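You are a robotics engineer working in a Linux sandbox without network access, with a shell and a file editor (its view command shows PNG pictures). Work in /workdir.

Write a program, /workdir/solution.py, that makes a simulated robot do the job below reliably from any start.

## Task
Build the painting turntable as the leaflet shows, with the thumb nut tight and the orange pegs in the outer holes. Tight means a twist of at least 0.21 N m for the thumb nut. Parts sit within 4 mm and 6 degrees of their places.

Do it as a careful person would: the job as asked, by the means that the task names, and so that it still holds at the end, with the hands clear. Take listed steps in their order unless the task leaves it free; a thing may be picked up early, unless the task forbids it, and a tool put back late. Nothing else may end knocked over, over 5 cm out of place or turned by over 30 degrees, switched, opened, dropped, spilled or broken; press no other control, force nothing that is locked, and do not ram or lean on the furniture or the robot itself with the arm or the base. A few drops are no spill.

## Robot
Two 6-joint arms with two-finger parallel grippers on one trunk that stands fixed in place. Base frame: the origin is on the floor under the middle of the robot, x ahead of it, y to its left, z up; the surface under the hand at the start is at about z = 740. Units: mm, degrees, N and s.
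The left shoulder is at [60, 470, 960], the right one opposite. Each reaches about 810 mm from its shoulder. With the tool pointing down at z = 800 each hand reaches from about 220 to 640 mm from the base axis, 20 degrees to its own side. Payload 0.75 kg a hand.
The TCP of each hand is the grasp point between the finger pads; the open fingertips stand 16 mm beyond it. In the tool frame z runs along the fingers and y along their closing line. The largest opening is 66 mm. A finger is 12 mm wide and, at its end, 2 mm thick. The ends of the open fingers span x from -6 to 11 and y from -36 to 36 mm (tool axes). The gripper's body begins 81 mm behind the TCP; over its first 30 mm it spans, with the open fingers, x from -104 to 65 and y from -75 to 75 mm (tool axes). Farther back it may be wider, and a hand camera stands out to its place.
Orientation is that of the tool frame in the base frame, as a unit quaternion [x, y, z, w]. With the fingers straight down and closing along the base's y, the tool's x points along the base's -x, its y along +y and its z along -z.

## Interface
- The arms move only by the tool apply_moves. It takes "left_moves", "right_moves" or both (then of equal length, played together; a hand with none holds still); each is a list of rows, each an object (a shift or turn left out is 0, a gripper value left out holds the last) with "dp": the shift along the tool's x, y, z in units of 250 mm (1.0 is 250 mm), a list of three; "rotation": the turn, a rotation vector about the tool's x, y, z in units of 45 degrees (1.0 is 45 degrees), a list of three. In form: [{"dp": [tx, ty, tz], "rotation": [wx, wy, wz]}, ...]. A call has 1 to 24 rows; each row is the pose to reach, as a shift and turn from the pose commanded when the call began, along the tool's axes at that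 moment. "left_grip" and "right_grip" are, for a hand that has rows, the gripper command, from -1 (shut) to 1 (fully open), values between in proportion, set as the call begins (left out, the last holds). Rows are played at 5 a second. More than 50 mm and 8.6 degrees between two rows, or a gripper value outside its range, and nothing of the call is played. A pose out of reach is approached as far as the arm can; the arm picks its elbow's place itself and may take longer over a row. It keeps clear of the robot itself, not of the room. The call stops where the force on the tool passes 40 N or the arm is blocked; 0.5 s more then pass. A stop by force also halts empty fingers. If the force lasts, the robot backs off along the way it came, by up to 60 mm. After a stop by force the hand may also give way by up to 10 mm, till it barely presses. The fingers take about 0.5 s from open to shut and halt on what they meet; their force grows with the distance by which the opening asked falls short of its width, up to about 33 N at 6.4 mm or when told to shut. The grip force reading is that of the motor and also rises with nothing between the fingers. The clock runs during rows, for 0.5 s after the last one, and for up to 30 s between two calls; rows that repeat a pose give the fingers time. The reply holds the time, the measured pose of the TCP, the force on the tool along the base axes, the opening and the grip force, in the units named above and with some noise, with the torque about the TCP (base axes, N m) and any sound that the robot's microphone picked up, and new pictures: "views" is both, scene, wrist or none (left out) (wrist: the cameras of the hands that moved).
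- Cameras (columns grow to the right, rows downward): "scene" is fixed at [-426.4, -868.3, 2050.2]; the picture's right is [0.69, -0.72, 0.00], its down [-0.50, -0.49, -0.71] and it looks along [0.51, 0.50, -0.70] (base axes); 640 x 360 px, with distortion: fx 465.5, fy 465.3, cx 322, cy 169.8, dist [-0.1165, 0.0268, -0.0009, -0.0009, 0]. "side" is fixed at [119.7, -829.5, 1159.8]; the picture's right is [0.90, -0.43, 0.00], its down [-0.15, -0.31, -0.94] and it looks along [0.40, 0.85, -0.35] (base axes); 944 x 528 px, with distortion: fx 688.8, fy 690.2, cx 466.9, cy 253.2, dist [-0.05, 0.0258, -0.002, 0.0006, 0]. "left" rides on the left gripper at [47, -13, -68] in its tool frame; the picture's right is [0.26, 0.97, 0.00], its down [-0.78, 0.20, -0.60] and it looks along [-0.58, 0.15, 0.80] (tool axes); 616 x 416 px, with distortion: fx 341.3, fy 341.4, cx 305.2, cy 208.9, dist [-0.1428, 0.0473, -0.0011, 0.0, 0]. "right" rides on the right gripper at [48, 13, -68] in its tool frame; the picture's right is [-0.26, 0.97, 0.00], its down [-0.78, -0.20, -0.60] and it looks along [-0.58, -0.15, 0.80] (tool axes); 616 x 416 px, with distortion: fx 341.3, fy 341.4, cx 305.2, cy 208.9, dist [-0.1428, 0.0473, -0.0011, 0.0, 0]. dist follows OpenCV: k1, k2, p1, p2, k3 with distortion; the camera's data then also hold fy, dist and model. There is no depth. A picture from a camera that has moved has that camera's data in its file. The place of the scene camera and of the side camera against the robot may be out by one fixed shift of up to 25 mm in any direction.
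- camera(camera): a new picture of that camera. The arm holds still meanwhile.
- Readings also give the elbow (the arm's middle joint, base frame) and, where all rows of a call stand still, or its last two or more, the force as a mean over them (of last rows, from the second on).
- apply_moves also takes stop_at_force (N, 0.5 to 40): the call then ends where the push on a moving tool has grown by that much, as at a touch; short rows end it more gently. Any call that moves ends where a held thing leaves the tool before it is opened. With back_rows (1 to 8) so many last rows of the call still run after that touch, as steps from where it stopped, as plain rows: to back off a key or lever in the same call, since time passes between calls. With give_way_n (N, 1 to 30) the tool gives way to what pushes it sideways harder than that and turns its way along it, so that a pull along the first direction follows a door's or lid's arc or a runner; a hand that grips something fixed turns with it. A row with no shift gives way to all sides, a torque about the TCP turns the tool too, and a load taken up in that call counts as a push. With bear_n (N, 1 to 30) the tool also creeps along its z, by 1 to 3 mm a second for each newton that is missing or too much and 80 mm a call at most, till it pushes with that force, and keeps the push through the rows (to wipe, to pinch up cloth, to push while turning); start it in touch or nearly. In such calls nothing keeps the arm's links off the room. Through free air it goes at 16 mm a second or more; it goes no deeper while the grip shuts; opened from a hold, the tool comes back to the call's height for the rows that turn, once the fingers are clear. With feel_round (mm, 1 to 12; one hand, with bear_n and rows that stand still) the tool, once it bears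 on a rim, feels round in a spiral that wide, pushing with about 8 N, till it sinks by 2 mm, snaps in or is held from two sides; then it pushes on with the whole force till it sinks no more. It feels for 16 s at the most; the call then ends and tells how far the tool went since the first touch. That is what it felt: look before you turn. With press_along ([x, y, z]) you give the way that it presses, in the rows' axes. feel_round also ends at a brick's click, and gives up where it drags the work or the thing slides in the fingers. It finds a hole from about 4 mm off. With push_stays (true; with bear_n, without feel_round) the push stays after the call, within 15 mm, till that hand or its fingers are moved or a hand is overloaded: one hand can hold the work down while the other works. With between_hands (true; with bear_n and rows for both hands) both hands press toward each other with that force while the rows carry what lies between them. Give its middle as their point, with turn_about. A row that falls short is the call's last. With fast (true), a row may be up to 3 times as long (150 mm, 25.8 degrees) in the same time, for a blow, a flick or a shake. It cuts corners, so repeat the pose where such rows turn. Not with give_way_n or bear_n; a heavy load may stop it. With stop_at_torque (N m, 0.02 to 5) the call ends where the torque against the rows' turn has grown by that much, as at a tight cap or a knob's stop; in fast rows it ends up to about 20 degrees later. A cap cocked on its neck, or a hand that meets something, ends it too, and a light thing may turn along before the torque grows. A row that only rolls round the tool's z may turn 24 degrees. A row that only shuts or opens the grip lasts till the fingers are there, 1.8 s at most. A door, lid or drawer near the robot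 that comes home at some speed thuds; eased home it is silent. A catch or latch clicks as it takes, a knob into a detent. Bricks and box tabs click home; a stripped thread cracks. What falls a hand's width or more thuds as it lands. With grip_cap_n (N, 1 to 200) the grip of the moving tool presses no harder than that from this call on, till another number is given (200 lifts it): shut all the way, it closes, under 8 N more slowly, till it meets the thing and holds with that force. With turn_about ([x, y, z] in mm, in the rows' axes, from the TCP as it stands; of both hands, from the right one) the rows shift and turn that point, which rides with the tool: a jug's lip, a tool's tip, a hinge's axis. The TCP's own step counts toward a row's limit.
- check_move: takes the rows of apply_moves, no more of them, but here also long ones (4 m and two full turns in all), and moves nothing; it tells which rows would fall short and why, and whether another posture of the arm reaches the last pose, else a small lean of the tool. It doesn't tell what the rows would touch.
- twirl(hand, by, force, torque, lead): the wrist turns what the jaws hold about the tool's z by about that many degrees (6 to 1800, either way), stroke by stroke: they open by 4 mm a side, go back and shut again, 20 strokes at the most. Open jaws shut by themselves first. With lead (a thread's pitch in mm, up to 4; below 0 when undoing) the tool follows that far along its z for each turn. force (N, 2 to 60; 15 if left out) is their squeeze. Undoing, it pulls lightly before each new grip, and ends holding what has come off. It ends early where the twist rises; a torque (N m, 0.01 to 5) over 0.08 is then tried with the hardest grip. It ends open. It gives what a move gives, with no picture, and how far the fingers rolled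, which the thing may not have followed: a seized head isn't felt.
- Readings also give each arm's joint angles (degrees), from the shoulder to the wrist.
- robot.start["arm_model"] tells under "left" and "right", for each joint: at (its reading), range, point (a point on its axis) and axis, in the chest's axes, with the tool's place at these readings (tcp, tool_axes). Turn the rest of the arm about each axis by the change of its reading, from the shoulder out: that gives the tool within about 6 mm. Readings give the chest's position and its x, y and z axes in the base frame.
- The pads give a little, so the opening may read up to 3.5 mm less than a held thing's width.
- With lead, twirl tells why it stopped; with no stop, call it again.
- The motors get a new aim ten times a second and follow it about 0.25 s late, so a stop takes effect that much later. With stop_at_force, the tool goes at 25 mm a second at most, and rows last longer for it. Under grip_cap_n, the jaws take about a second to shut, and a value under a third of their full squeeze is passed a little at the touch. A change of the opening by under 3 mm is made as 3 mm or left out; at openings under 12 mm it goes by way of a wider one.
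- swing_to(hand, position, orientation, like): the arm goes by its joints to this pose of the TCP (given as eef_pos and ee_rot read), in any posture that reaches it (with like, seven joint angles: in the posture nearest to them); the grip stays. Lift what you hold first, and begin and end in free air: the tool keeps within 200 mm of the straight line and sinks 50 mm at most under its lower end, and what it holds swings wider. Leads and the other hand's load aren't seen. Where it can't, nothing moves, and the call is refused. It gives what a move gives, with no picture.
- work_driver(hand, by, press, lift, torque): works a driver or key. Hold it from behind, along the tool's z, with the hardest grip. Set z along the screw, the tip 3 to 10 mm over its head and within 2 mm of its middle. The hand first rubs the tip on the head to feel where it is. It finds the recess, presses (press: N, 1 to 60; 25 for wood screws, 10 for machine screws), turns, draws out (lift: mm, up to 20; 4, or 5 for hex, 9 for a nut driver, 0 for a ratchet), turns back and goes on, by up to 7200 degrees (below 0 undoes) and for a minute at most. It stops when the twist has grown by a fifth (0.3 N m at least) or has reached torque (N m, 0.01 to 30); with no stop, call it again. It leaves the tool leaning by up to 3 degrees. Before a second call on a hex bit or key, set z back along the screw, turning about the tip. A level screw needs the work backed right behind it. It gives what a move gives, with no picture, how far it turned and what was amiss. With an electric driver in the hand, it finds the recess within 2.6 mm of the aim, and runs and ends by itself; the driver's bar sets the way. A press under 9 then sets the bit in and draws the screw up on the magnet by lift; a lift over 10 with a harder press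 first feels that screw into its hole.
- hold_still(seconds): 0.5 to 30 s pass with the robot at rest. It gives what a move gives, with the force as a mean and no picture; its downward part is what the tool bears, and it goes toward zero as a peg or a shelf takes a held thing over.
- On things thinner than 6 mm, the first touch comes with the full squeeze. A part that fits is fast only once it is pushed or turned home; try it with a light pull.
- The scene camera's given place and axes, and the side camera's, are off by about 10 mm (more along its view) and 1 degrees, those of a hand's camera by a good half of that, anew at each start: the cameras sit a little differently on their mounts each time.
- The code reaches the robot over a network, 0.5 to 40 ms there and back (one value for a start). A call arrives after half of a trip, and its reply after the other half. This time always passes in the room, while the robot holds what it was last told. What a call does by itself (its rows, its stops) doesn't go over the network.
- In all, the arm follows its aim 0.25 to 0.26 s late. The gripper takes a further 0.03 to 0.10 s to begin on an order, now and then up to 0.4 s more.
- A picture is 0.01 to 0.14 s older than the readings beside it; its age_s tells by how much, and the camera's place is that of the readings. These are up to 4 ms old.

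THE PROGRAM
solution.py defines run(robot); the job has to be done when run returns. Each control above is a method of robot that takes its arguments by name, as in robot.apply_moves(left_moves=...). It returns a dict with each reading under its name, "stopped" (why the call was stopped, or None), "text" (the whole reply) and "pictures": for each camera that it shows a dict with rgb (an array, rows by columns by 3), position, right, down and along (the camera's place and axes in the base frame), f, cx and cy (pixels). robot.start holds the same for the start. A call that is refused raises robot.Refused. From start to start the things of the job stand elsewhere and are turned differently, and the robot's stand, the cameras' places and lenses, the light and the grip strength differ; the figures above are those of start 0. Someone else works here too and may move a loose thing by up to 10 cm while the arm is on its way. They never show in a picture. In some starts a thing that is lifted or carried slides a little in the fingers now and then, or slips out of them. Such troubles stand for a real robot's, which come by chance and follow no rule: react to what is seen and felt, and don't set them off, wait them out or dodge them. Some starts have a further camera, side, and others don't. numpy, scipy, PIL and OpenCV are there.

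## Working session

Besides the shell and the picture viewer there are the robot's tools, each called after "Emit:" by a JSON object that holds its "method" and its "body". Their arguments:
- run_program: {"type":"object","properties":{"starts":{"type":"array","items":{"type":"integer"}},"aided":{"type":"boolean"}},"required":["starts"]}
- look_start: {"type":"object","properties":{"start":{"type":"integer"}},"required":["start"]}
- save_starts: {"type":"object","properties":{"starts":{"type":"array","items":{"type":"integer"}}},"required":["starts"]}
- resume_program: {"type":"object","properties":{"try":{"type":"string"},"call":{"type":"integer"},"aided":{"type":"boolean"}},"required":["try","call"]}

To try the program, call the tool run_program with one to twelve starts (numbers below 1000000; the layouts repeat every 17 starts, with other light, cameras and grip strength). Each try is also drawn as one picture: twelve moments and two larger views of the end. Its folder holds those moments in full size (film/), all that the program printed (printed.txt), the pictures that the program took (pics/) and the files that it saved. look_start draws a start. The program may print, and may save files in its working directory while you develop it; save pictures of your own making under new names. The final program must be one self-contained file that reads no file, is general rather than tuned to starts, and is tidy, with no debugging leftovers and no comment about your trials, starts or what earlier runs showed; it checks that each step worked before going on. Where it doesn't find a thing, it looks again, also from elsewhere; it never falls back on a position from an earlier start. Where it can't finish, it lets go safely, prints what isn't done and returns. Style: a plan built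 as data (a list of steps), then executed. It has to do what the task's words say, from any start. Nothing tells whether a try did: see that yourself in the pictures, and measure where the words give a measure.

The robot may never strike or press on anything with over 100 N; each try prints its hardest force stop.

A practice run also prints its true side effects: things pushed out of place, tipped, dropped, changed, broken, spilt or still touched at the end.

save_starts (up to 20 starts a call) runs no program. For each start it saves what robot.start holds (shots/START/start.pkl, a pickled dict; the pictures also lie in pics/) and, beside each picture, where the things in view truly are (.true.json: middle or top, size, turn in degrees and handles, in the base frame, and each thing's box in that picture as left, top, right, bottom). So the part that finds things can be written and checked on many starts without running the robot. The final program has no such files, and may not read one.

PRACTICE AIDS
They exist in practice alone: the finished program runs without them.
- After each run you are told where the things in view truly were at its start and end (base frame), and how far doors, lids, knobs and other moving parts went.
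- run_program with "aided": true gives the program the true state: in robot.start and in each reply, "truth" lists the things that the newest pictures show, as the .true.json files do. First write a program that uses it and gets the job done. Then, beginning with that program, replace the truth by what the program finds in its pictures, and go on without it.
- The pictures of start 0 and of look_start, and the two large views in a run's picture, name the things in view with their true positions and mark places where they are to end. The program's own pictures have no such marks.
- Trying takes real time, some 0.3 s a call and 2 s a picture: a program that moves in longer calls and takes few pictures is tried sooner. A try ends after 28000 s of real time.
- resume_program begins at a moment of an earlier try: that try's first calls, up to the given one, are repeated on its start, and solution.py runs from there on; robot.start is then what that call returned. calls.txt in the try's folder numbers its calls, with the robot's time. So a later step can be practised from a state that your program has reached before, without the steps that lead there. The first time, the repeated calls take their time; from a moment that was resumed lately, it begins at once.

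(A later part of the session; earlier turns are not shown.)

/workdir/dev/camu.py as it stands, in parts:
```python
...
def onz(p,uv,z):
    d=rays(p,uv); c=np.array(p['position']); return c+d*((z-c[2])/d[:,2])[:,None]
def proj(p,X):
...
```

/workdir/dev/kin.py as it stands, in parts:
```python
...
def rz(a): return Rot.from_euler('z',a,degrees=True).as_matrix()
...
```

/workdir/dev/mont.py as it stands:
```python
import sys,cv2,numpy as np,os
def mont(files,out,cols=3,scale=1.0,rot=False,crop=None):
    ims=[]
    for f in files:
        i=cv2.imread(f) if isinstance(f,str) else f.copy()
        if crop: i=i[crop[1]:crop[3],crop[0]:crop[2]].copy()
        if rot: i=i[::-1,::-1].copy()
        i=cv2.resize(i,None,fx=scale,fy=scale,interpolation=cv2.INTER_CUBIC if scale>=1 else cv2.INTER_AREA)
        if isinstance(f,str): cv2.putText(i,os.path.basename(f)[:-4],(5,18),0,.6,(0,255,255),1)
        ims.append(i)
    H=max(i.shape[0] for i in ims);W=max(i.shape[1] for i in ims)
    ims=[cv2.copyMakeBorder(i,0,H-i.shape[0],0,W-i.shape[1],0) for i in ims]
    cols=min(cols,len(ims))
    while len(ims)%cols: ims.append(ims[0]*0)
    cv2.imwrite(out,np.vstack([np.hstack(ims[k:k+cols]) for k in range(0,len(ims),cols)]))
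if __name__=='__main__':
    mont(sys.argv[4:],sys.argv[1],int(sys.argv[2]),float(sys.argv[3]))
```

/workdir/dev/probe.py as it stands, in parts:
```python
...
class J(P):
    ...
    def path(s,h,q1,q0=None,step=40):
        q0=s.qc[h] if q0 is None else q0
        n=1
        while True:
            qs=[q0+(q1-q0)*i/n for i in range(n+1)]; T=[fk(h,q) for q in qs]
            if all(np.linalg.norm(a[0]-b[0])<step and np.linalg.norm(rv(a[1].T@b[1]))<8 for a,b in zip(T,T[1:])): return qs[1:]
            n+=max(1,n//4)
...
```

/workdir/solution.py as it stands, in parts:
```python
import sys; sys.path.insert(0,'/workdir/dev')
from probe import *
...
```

View /workdir/tmp/a.png

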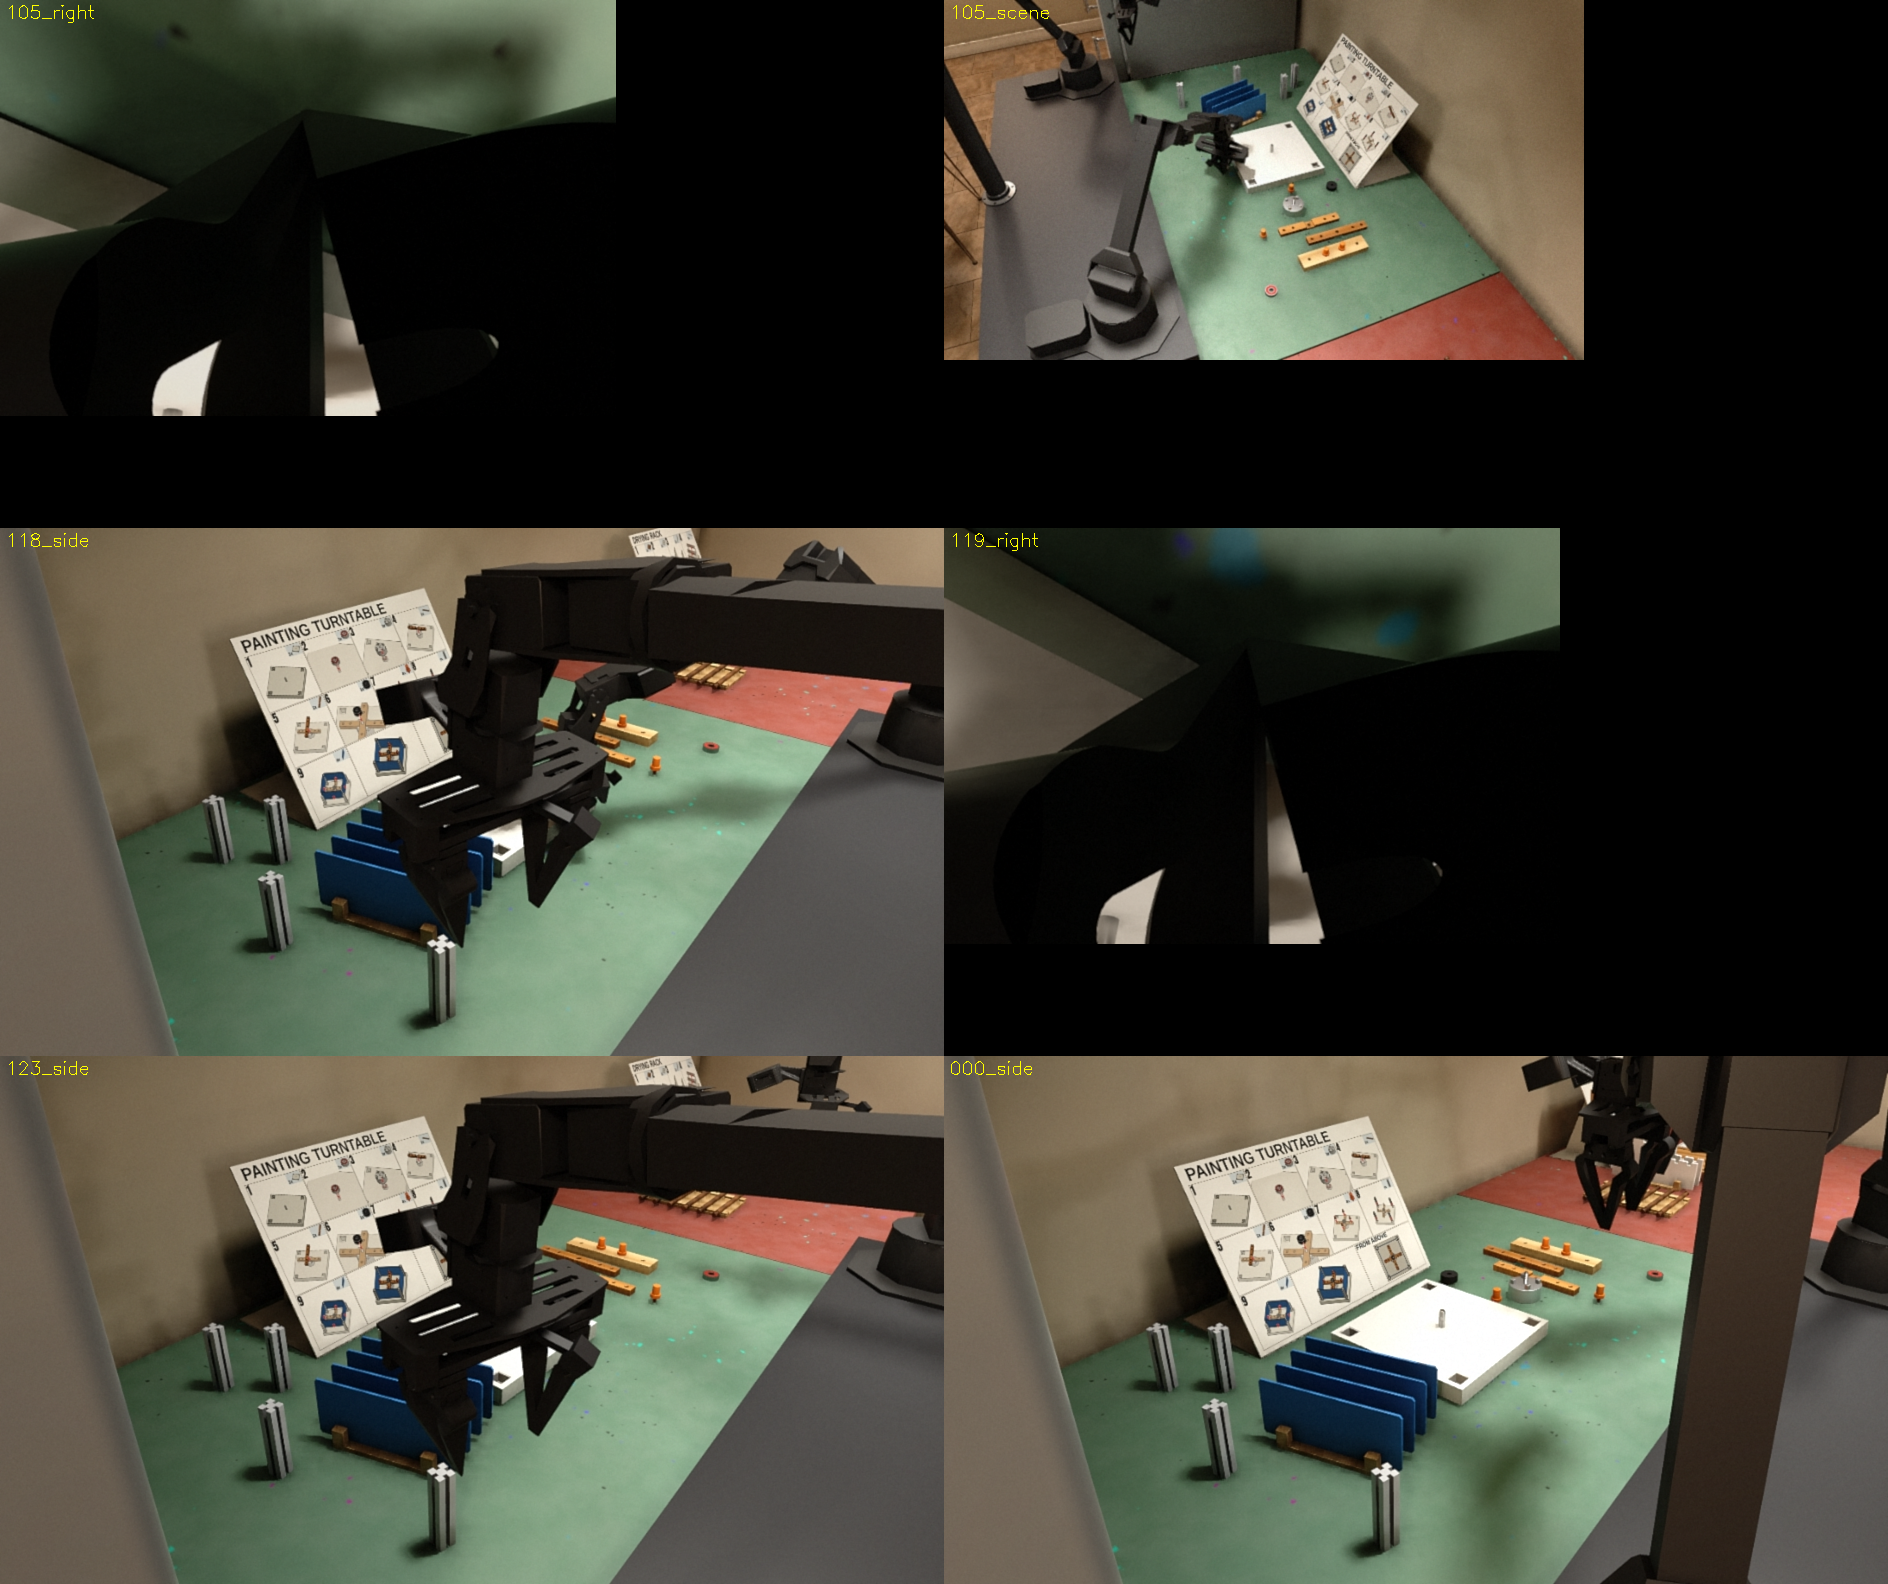

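View /workdir/tmp/b.png

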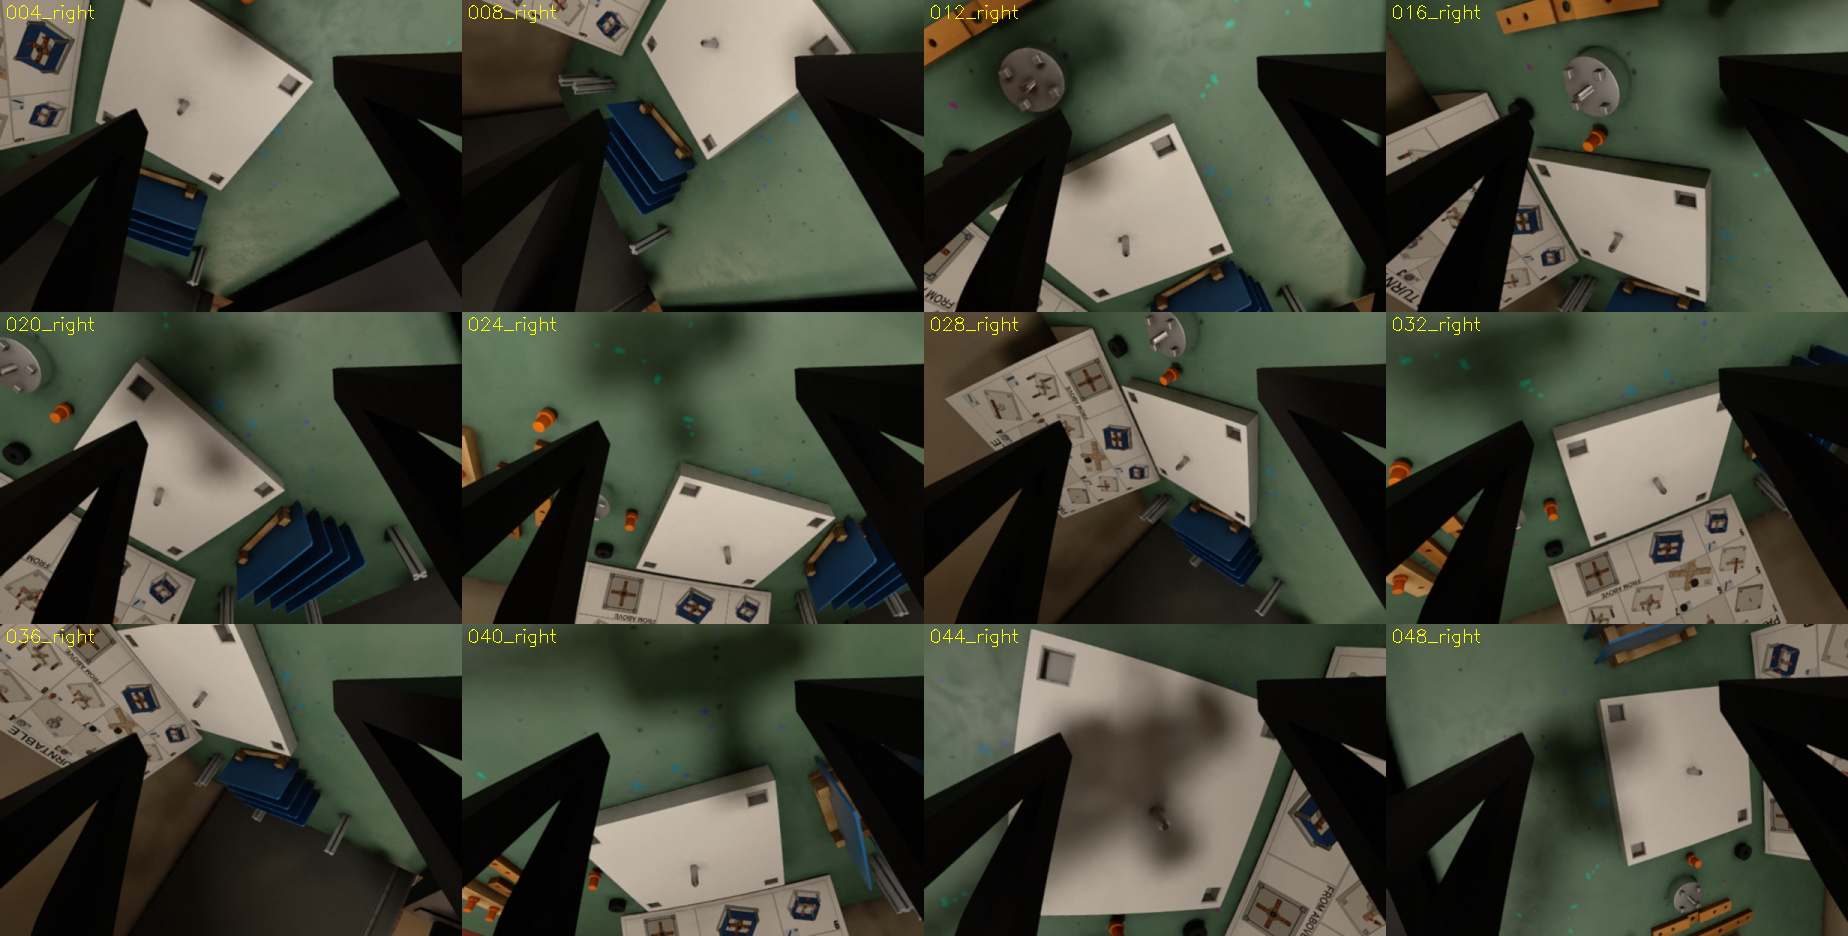

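```bash
cd /workdir; python3 - <<'EOF'
import sys; sys.path.insert(0,'dev')
from mont import mont
d='runs/005_start3/'
mont([d+'pics/000_side.png',d+'pics/118_side.png',d+'pics/123_side.png'],'tmp/a.png',3,3,crop=(440,220,640,380))
import glob
f=sorted(glob.glob(d+'film/*')); print(f)
mont([f[0],f[-1]],'tmp/b.png',2,4,crop=(240,90,440,230))
EOF
```

```text
['runs/005_start3/film/00_0s.png', 'runs/005_start3/film/01_18s.png', 'runs/005_start3/film/02_30s.png', 'runs/005_start3/film/03_50s.png', 'runs/005_start3/film/04_62s.png', 'runs/005_start3/film/05_80s.png', 'runs/005_start3/film/06_91s.png', 'runs/005_start3/film/07_110s.png', 'runs/005_start3/film/08_124s.png', 'runs/005_start3/film/09_149s.png', 'runs/005_start3/film/10_168s.png', 'runs/005_start3/film/11_187s.png']
```

View /workdir/tmp/a.png

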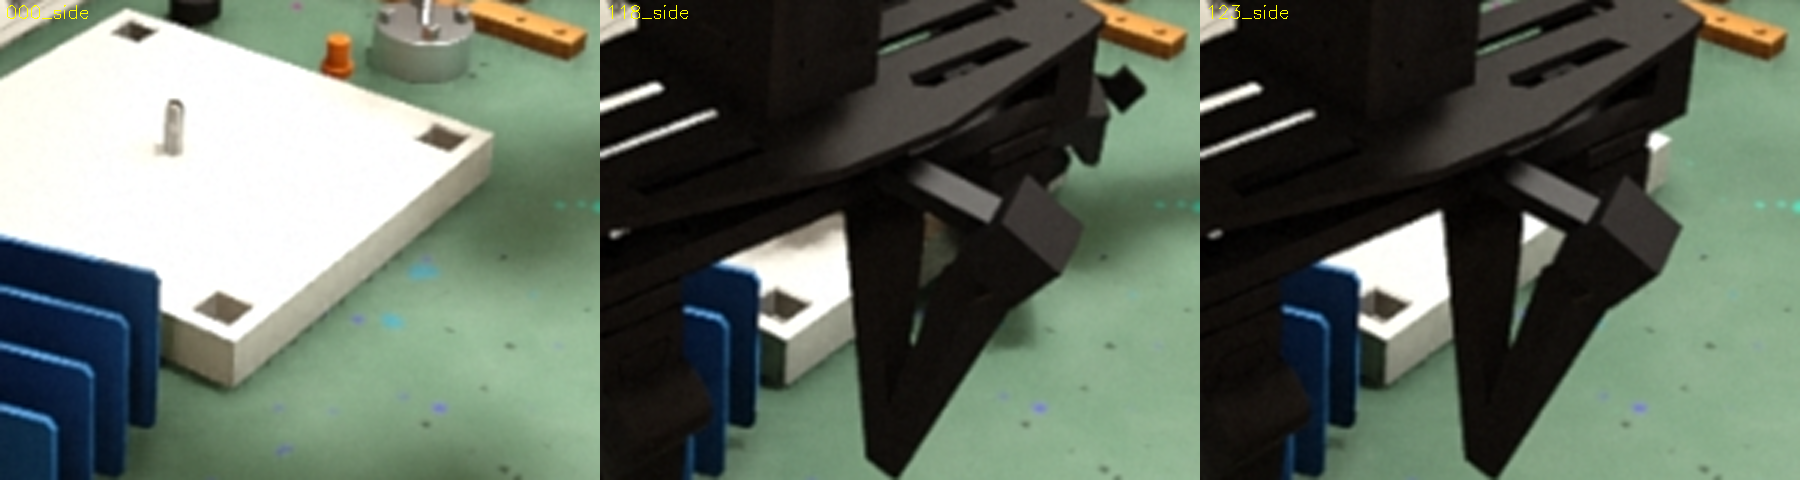

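View /workdir/tmp/b.png

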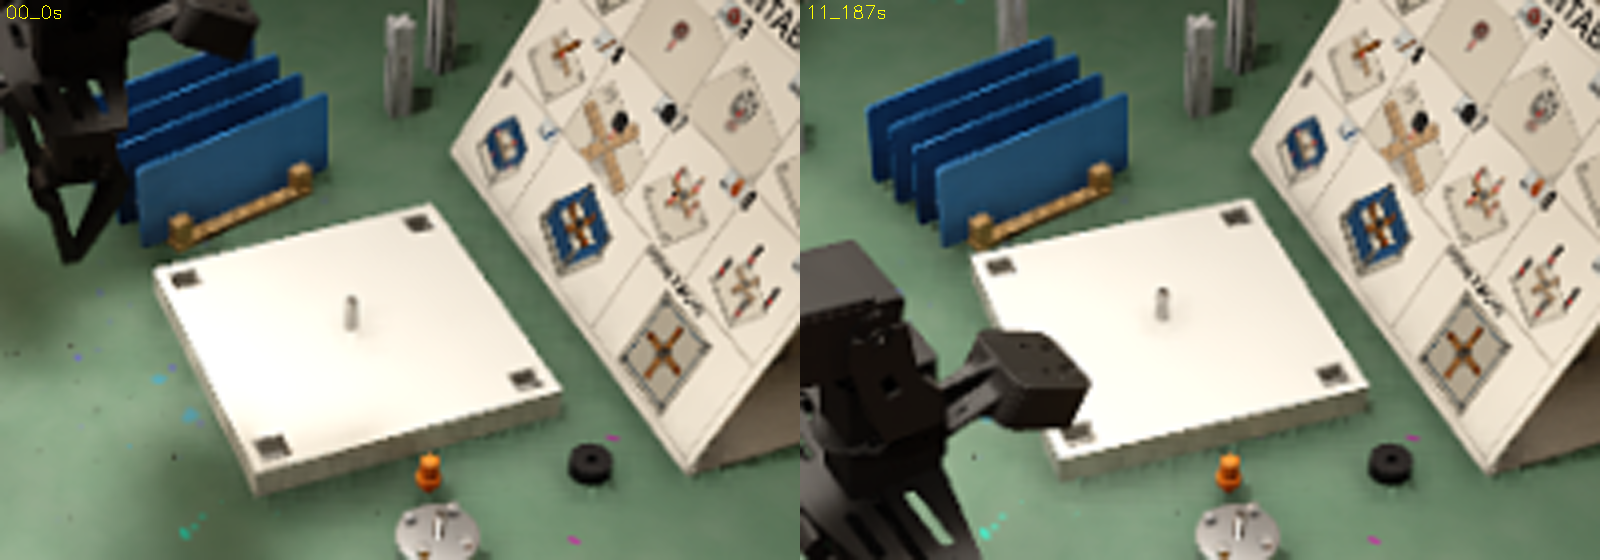

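```bash
cd /workdir; cat > dev/fit0.py <<'EOF'
import sys,pickle; sys.path.insert(0,'/workdir/dev')
from kin import *; from camu import *; from mont import mont
from scipy.optimize import least_squares
np.set_printoptions(suppress=True,precision=2,linewidth=200)
def rv(R): return Rot.from_matrix(R).as_rotvec(degrees=True)
def ex(w): return Rot.from_rotvec(w,degrees=True).as_matrix()
def pj(p,R,c,X):
    Y=(X-c)@R; z=np.maximum(Y[:,2],1); x=Y[:,0]/z;y=Y[:,1]/z; r=np.minimum(x*x+y*y,2); k1,k2,p1,p2,k3=p['dist']
    g=1+k1*r+k2*r*r
    return np.c_[p['f']*(x*g+2*p1*x*y+p2*(r+2*x*x))+p['cx'],p['fy']*(y*g+p1*(r+2*y*y)+2*p2*x*y)+p['cy']]
def sq(cx,cy,z,a,n,m=.06):
    t=np.linspace(-1+m,1-m,n)*a; P=[];T=[]
    for k in range(4):
        R=rz(90*k); P.append(np.c_[np.full(n,a),t,0*t]@R.T+[cx,cy,z]); T.append(np.tile(R[:,1],(n,1)))
    return np.vstack(P),np.vstack(T)
def model(d):
    a,s,k,t=d
    L=[sq(0,0,0,a,40)]+[sq(i*s,j*s,0,k,6,.3) for i in(-1,1) for j in(-1,1)]+[sq(0,0,-t,a,20)]
    P=np.vstack([l[0] for l in L]);T=np.vstack([l[1] for l in L])
    kind=np.r_[np.zeros(160),np.ones(96),np.full(80,2)]
    return P,T,kind
def samp(im,u): return cv2.remap(im,u[...,0].astype('f4'),u[...,1].astype('f4'),1,borderMode=cv2.BORDER_REPLICATE)
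def edges(p,g,mask,R,c,P,T,kind,B,rng):
    X=P+B; u=pj(p,R,c,X); N=np.cross(T,[0,0,1.]); N[kind==1]*=-1
    t=pj(p,R,c,X+T)-u; t/=np.linalg.norm(t,axis=1,keepdims=True); n=np.c_[t[:,1],-t[:,0]]
    N[kind==2]=[0,0,-1]
    n*=np.sign(((pj(p,R,c,X+N*.1)-u)*n).sum(1))[:,None]
    s=np.arange(-rng-1,rng+1.01,.5); U=u[:,None]+s[None,:,None]*n[:,None]
    pr=sum(samp(g,U+k*t[:,None]) for k in(-1,0,1))/3
    d=(pr[:,:-2]-pr[:,2:]); s=s[1:-1]
    d[kind==2]=abs(d[kind==2])
    i=np.clip(np.argmax(d*np.exp(-.5*(s/rng)**2),1),1,len(s)-2); r=np.arange(len(i))
    a,b,e=d[r,i-1],d[r,i],d[r,i+1]; off=s[i]+.5*np.clip(.5*(a-e)/np.minimum(a-2*b+e,-1e-6),-1,1)
    m=u+off[:,None]*n
    good=(b>3)&(samp(mask,m[:,None])[:,0]<.01)&(m>3).all(1)&(m<[612,412]).all(1)&(((X-c)@R)[:,2]>20)
    good&=(kind!=2)|(((c-X)*np.cross(T,[0,0,1.])).sum(1)>30)
    return m,n,good
def fingermask(ps):
    mx=np.percentile([p['rgb'].max(2) for p in ps],90,axis=0); return cv2.dilate((mx<45).astype('u1'),np.ones((9,9))).astype('f4')
def fitcam(p,mask,R,c,B,dims,coarse=True):
    g=cv2.GaussianBlur(p['rgb'][...,0].astype('f4'),(0,0),.6); P,T,kind=model(dims)
    if coarse:
        gg=cv2.GaussianBlur(g,(0,0),3); gx,gy=cv2.Sobel(gg,-1,1,0)/8*(1-mask),cv2.Sobel(gg,-1,0,1)/8*(1-mask)
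        X=P[kind==0]+B; u=pj(p,R,c,X); n=pj(p,R,c,X+np.cross(T[kind==0],[0,0,1.]))-u; t=pj(p,R,c,X+T[kind==0])-u; t/=np.linalg.norm(t,axis=1,keepdims=True); n2=np.c_[t[:,1],-t[:,0]]; n=n2*np.sign((n*n2).sum(1))[:,None]
        best=(-1e9,)
        for a in np.arange(-8,8.1,.7):
            for b in np.arange(-8,8.1,.7):
                R1=R@ex([a,b,0]); u=pj(p,R1,c,X)[:,None]; ins=(u[:,0]>0).all(1)&(u[:,0]<[615,415]).all(1)
                sc=(np.clip(-(samp(gx,u)[:,0]*n[:,0]+samp(gy,u)[:,0]*n[:,1]),-3,5)*ins).sum()
                if sc>best[0]: best=(sc,R1)
        R=best[1]
    for rng in ((14,10,7,5,3,2) if coarse else (5,3,2,2)):
        m,n,good=edges(p,g,mask,R,c,P,T,kind,B,rng)
        if rng>4: good&=kind!=2
        f=lambda x:np.r_[((pj(p,R@ex(x[:3]),c+x[3:],P[good]+B)-m[good])*n[good]).sum(1),x[:3]*.1,x[3:]*.03]
        r=least_squares(f,np.zeros(6),loss='cauchy',f_scale=rng/4); R=R@ex(r.x[:3]); c=c+r.x[3:]
    e=((pj(p,R,c,P+B)-m)*n).sum(1); good&=abs(e)<1.5
    return R,c,m,n,good,e
if __name__=='__main__':
    st,log=pickle.load(open('runs/005_start3/log.pkl','rb')); out=[];ims=[]
    B=np.array([555,25,765.]); dims=[120,100,12,25]
    for h in('right','left'):
        L=[l for l in log[:76] if h in l[2].get('pictures',{})]; mask=fingermask([l[2]['pictures'][h] for l in L])
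        for l in L:
            p=l[2]['pictures'][h]; R0,c0=Rof(p),np.array(p['position'])
            R,c,m,n,good,e=fitcam(p,mask,R0,c0,B,dims)
            print(h,good.sum(),e[good].std().round(2),c-c0,rv(R@R0.T),rv(R0.T@R))
            im=p['rgb'][...,::-1].copy(); P,T,kind=model(dims)
            for u,gd in zip(pj(p,R,c,P+B),good): cv2.circle(im,(int(u[0]),int(u[1])),1,(0,0,255) if gd else (255,0,0),-1)
            ims.append(im); out.append((h,l[2],R,c,m,n,good,mask))
    pickle.dump(out,open('tmp/fit0.pkl','wb')); mont(ims[::6],'tmp/a.png',4,.75)
EOF
time python3 dev/fit0.py
```

```text
right 168 0.32 [-9.67 64.78 -9.01] [-0.16  3.08 -3.2 ] [-0.76  0.03  4.38]
right 103 0.4 [-3.76 66.25 -4.4 ] [-0.95  3.28 -2.89] [0.77 0.15 4.4 ]
right 190 0.46 [ -2.81  65.6  -10.28] [-1.23  3.07 -2.77] [1.44 0.73 4.  ]
right 147 0.34 [ -3.51  61.05 -11.91] [ 0.19  2.3  -4.67] [ 1.83 -0.26  4.87]
right 163 0.55 [ 10.97  34.18 -20.35] [ 3.41  4.16 -2.46] [-1.23  0.93  5.71]
right 242 0.4 [ 4.05 68.79 -4.24] [ 0.14  3.44 -3.33] [ 1.83 -0.47  4.4 ]
right 105 0.4 [  3.02  26.59 -51.49] [ 6.73  3.06 -3.21] [-5.38  2.88  5.26]
right 109 0.37 [ 61.36 -31.16 -23.78] [9.67 9.96 4.17] [-6.33 10.81  7.3 ]
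right 173 0.54 [-21.68  65.25  -1.22] [-0.76 -0.21 -6.45] [ 4.41 -2.61  4.  ]
right 119 0.38 [-44.95  23.2   15.78] [-0.9   0.77 -6.17] [ 3.95 -2.89  3.94]
right 147 0.49 [ 29.18   3.42 -34.26] [ 6.97  5.21 -0.52] [-4.13  2.63  7.21]
right 114 0.42 [  24.88  -60.42 -104.1 ] [22.3   5.15 -0.64] [-12.26  14.76  12.5 ]
right 110 0.43 [ 32.36 -20.29 -13.5 ] [8.21 6.78 0.6 ] [-1.69  8.45  6.28]
right 105 0.38 [ 39.47 -44.52 -29.95] [13.01  7.78  1.14] [-1.52 11.17 10.21]
right 268 0.36 [ 9.21 61.59  0.65] [-0.3   1.91 -5.24] [ 3.1  -3.79  2.68]
right 256 0.29 [13.81 58.   -4.16] [-1.49  2.87 -3.86] [ 3.18 -2.81  2.72]
right 218 0.34 [14.13 57.43 -5.73] [-2.08  2.35 -3.54] [ 3.26 -2.53  2.32]
right 162 0.28 [12.21 59.3   1.08] [-0.09  1.81 -5.07] [ 2.96 -3.79  2.41]
right 260 0.34 [ 8.02 64.16  0.66] [ 1.22 -0.34 -5.44] [ 2.83 -4.27  2.24]
right 66 0.05 [ 140.71  250.36 -137.6 ] [ -3.32 -20.32 -31.01] [ 10.64 -34.79  -7.87]
right 142 0.31 [15.97 52.54 -4.84] [-2.1   2.56 -3.16] [ 3.03 -2.97  1.71]
right 211 0.35 [15.64 52.09 -4.76] [-0.83  4.02 -3.13] [ 2.53 -3.88  2.27]
right 190 0.4 [15.03 50.44 -3.66] [-0.9   3.1  -3.66] [ 2.72 -3.62  1.84]
right 172 0.24 [16.26 51.52 -3.54] [-1.64  3.09 -3.6 ] [ 2.78 -3.72  1.9 ]
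right 162 0.66 [15.13 12.57  7.49] [ 3.58  1.62 -2.72] [-0.73 -2.74  3.84]
right 197 0.27 [15.69 47.16 -7.15] [-1.67  3.43 -3.04] [ 2.11 -4.13  1.53]
right 119 0.29 [16.89 47.93 -2.13] [-0.43  3.12 -4.21] [ 1.63 -4.71  1.68]
right 206 0.29 [16.76 46.49 -6.24] [-1.8   2.48 -3.72] [ 1.6  -4.36  1.29]
right 143 0.39 [ 10.62  40.49 -10.17] [-0.49  3.78 -2.93] [ 0.62 -4.64  1.13]
right 210 0.34 [ 11.92  38.69 -10.04] [-1.5   3.04 -2.84] [ 0.31 -4.35  0.77]
right 161 0.26 [  3.79  33.92 -15.83] [-0.5   4.04 -2.46] [-0.26 -4.64  1.03]
right 128 0.19 [19.95 43.38  0.34] [ 0.69  1.89 -4.69] [-0.89 -4.38  2.46]
right 172 0.4 [  3.13  39.87 -19.24] [-0.08  4.31 -2.31] [-1.36 -4.29  1.91]
right 194 0.34 [  6.29  39.25 -18.95] [-0.59  3.7  -3.02] [-2.07 -3.86  1.99]
right 59 0.28 [-48.85 -66.01 -69.13] [28.6  -4.59 -9.96] [ 25.88 -11.68  11.5 ]
right 173 0.33 [ -1.86  42.55 -23.25] [ 0.54  4.2  -1.88] [-2.15 -3.36  2.36]
left 204 0.41 [-7.66 49.81  4.06] [-0.9  -1.74  0.45] [1.17 1.46 0.73]
left 107 0.51 [ 21.84 -12.45  24.89] [ 6.6   0.25 -1.72] [ 5.45 -4.1  -0.03]
left 139 0.56 [-7.91 -2.6  29.77] [ 5.92 -1.94  1.61] [6.02 0.97 2.06]
left 108 0.44 [ 81.72 -18.21 103.18] [14.1   2.22 -7.66] [13.8  -7.13  4.61]
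left 173 0.46 [-5.24 53.51 -1.61] [-0.61 -2.01  1.43] [-0.06  2.52  0.37]
left 187 0.44 [-6.23 53.37  0.55] [-0.48 -2.32  0.76] [-0.38  2.33  0.79]
left 142 0.64 [-22.2   12.55  11.17] [ 4.05 -1.76  3.68] [0.13 4.85 3.08]
left 111 0.5 [-8.85 -2.12 25.34] [ 6.17 -2.6   1.36] [5.51 3.64 1.77]
left 158 0.61 [-20.81  15.26  17.72] [ 3.71 -2.62  2.97] [2.1  4.74 1.61]
left 247 0.41 [-9.37 58.54 -6.87] [ 0.79 -1.18  1.77] [-1.07  1.72  1.03]
left 104 0.5 [-33.91  -1.93  -0.63] [ 4.2  -5.26  4.88] [1.05 7.94 2.24]
left 79 0.44 [-31.06  -2.56   0.16] [ 5.42 -5.81  6.17] [2.8  9.62 0.94]
left 112 0.54 [-21.44 -11.26 -20.62] [ 2.36 -4.44  5.65] [-3.94  6.22  1.74]
left 240 0.42 [-6.78 54.42 -4.69] [-0.71 -2.33  0.89] [-2.    1.64  0.23]
left 87 0.53 [24.41 43.18  1.15] [-2.47  3.34 -2.99] [ 5.09  0.21 -0.5 ]
left 140 0.56 [-17.38   2.84 -20.67] [ 2.38 -3.63  5.06] [-5.2   4.12  0.63]
left 146 0.55 [-39.46 -22.71 -27.81] [ 3.58 -6.64  5.79] [-2.49  9.01  1.73]
left 146 0.63 [-21.77  -8.87   1.82] [ 2.92 -3.57  2.69] [0.77 4.66 2.49]
left 255 0.36 [-8.11 54.13 -2.57] [-1.52 -1.56  0.12] [-2.14  0.41  0.01]
left 249 0.41 [-11.01  54.34  -1.65] [-1.29 -1.4  -0.26] [-1.9 -0.3  0. ]
left 66 0.46 [ -2.22   0.18 -91.01] [ -0.01 -14.99   1.86] [-14.62   3.54   1.42]
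left 201 0.34 [-10.8   54.94  -3.44] [-0.9  -1.92  0.62] [-2.14  0.2  -0.55]
left 118 0.34 [-17.98  31.8  -45.12] [ 0.56 -6.23  2.48] [-6.72 -0.06  0.3 ]
left 105 0.55 [  7.7   10.7  -27.03] [ 1.67 -3.24  2.18] [-3.83  1.67  0.77]
left 180 0.38 [-12.23  54.1   -3.45] [-0.42 -1.91  0.86] [-1.94 -0.11 -0.89]
left 198 0.32 [-12.52  53.92  -3.11] [-0.72 -1.69  0.71] [-1.72 -0.42 -0.87]
left 130 0.55 [ 0.06 56.74 -0.01] [-1.4   0.32  0.05] [ 0.66 -0.51 -1.17]
left 97 0.56 [-21.13  31.99  -9.09] [ 4.94 -5.95 -0.29] [-7.58 -0.2   1.54]
left 205 0.3 [-13.59  53.39  -4.02] [-1.06 -1.53  0.88] [-1.42 -0.67 -1.33]
left 229 0.27 [-15.35  53.48  -2.91] [-0.79 -1.16  0.98] [-0.61 -1.07 -1.19]
left 182 0.25 [-14.78  51.71  -2.94] [-0.94 -1.51  1.13] [-0.78 -0.8  -1.79]
left 183 0.27 [-17.52  50.01  -0.11] [-1.23 -1.01  0.16] [ 0.99 -0.84 -0.95]
left 56 0.3 [123.5   -8.75 -30.11] [ 0.13 25.09  1.4 ] [-6.26 23.77  5.21]
left 134 0.28 [-15.4   47.91   2.75] [-0.91 -1.17  0.28] [ 1.37 -0.45 -0.42]
left 116 0.35 [-16.95  46.09  -0.07] [-1.36 -1.19 -0.35] [ 1.72 -0.31 -0.58]
left 113 0.35 [-13.02  45.82   2.8 ] [-0.8  -1.41  0.18] [ 1.57 -0.24 -0.36]
real	0m29.871s
user	0m29.130s
sys	0m0.692s
```

View /workdir/tmp/a.png

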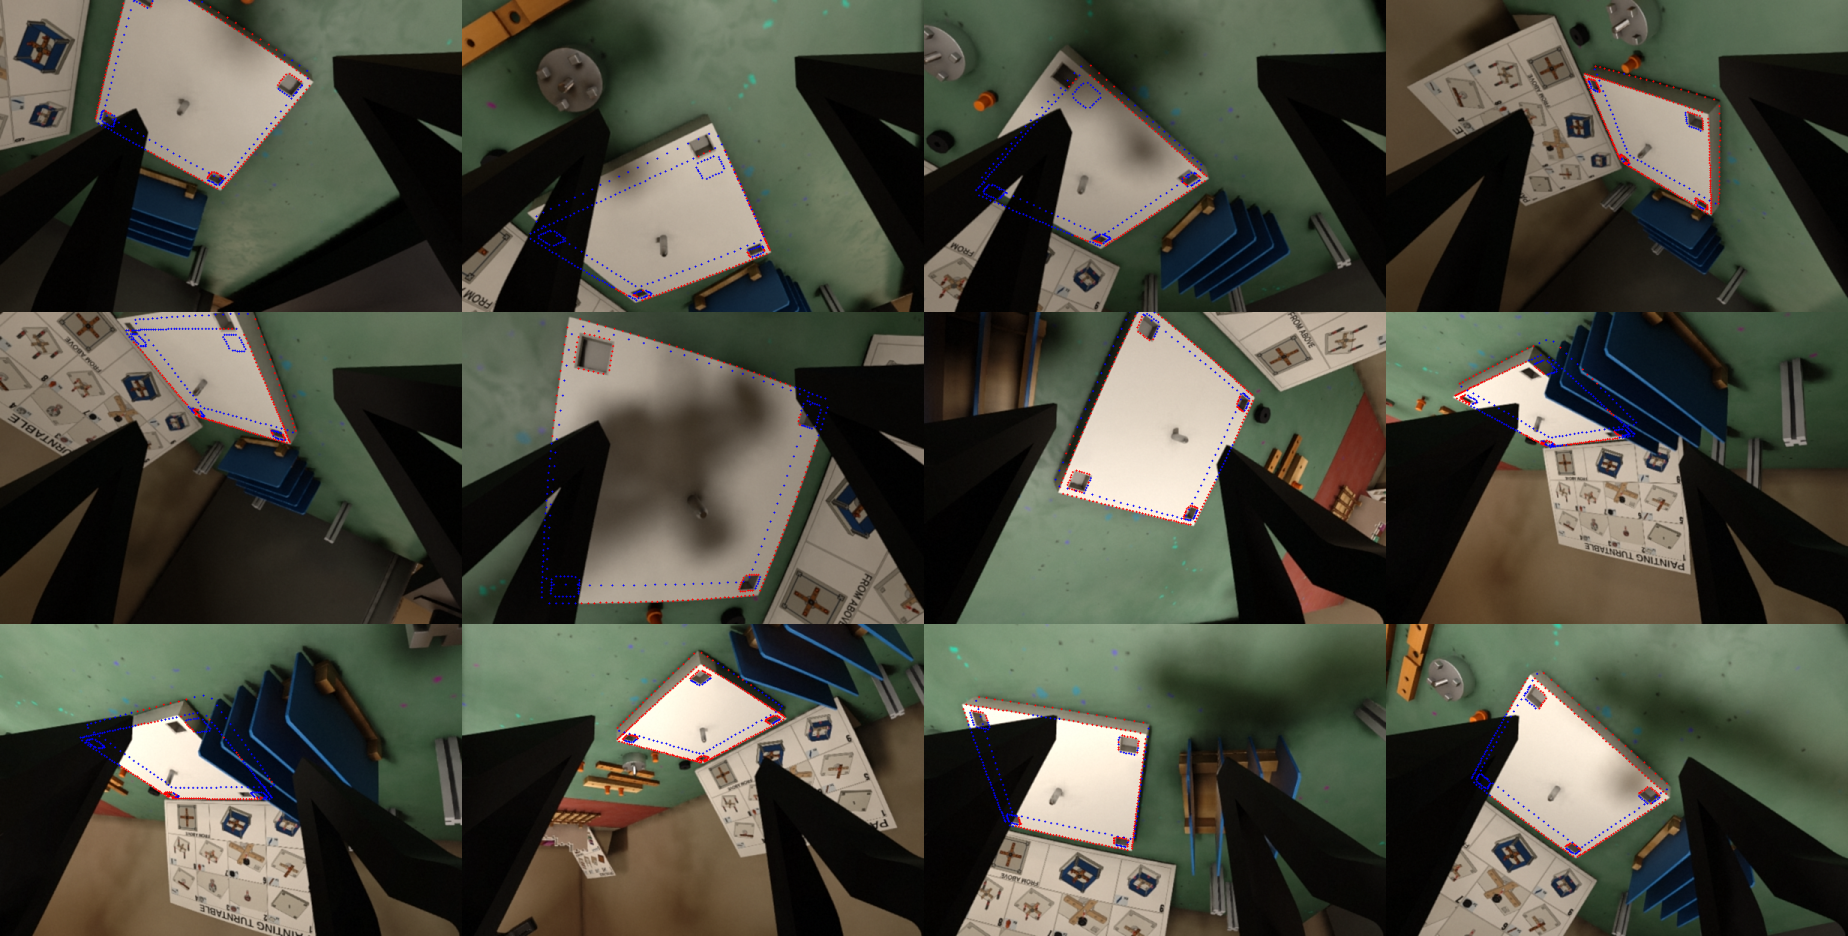

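```bash
cd /workdir; sed -i 's/B=np.array(\[555,25,765.\]); dims/B=np.array([560,-27,765.]); dims/' dev/fit0.py; python3 dev/fit0.py | awk '{print $2}' | tr '\n' ' '; cat > dev/fit1.py <<'EOF'
from fit0 import *
out=pickle.load(open('tmp/fit0.pkl','rb')); B=np.array([560,-27,765.]); dims=np.array([120,100,12,25.])
out=[list(o) for o in out if o[6].sum()>110]
for it in range(3):
    def solve(d):
        P=model(d)[0]; res=[]
        for o in out:
            h,r,R,c,m,n,g,mask=o; p=r['pictures'][h]
            f=lambda x:((pj(p,R@ex(x[:3]),c+x[3:],P[g]+B)-m[g])*n[g]).sum(1)
            x=np.zeros(6)
            for k in range(2):
                e=f(x); J=np.array([(f(x+1e-3*np.eye(6)[i])-e)/1e-3 for i in range(6)]).T; x=x-np.linalg.lstsq(J,e,rcond=None)[0]
            res+=list(f(x))
        return np.array(res)
    r=least_squares(lambda d:solve([120,*d]),dims[1:],diff_step=1e-3,loss='soft_l1',f_scale=.3,max_nfev=5); dims[1:]=r.x; print(dims,r.fun.std())
    for o in out:
        h,r,R,c,m,n,g,mask=o; o[2:7]=fitcam(r['pictures'][h],mask,R,c,B,dims,False)[:5]
for h,r,R,c,m,n,g,mask in out:
    p=r['pictures'][h]; print(h,g.sum(),c-p['position'],rv(R@Rof(p).T),r[h+'_joint angles'])
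pickle.dump((out,dims),open('tmp/fit1.pkl','wb'))
EOF
PYTHONPATH=dev python3 dev/fit1.py
```

```text
168 100 184 149 205 244 89 156 179 253 241 176 182 191 269 260 218 162 262 132 142 211 192 172 207 198 96 207 140 210 83 86 175 194 47 170 204 181 234 139 171 189 199 161 205 247 173 182 167 240 188 239 237 246 255 249 169 201 167 217 181 198 130 137 205 229 183 182 83 134 116 114 Traceback (most recent call last):
  File "/workdir/dev/fit1.py", line 1, in <module>
    from fit0 import *
  File "/workdir/dev/fit0.py", line 2, in <module>
    from kin import *; from camu import *; from mont import mont
                       ^^^^^^^^^^^^^^^^^^
  File "/workdir/dev/camu.py", line 1, in <module>
    import numpy as np, cv2
ModuleNotFoundError: No module named 'cv2'
```

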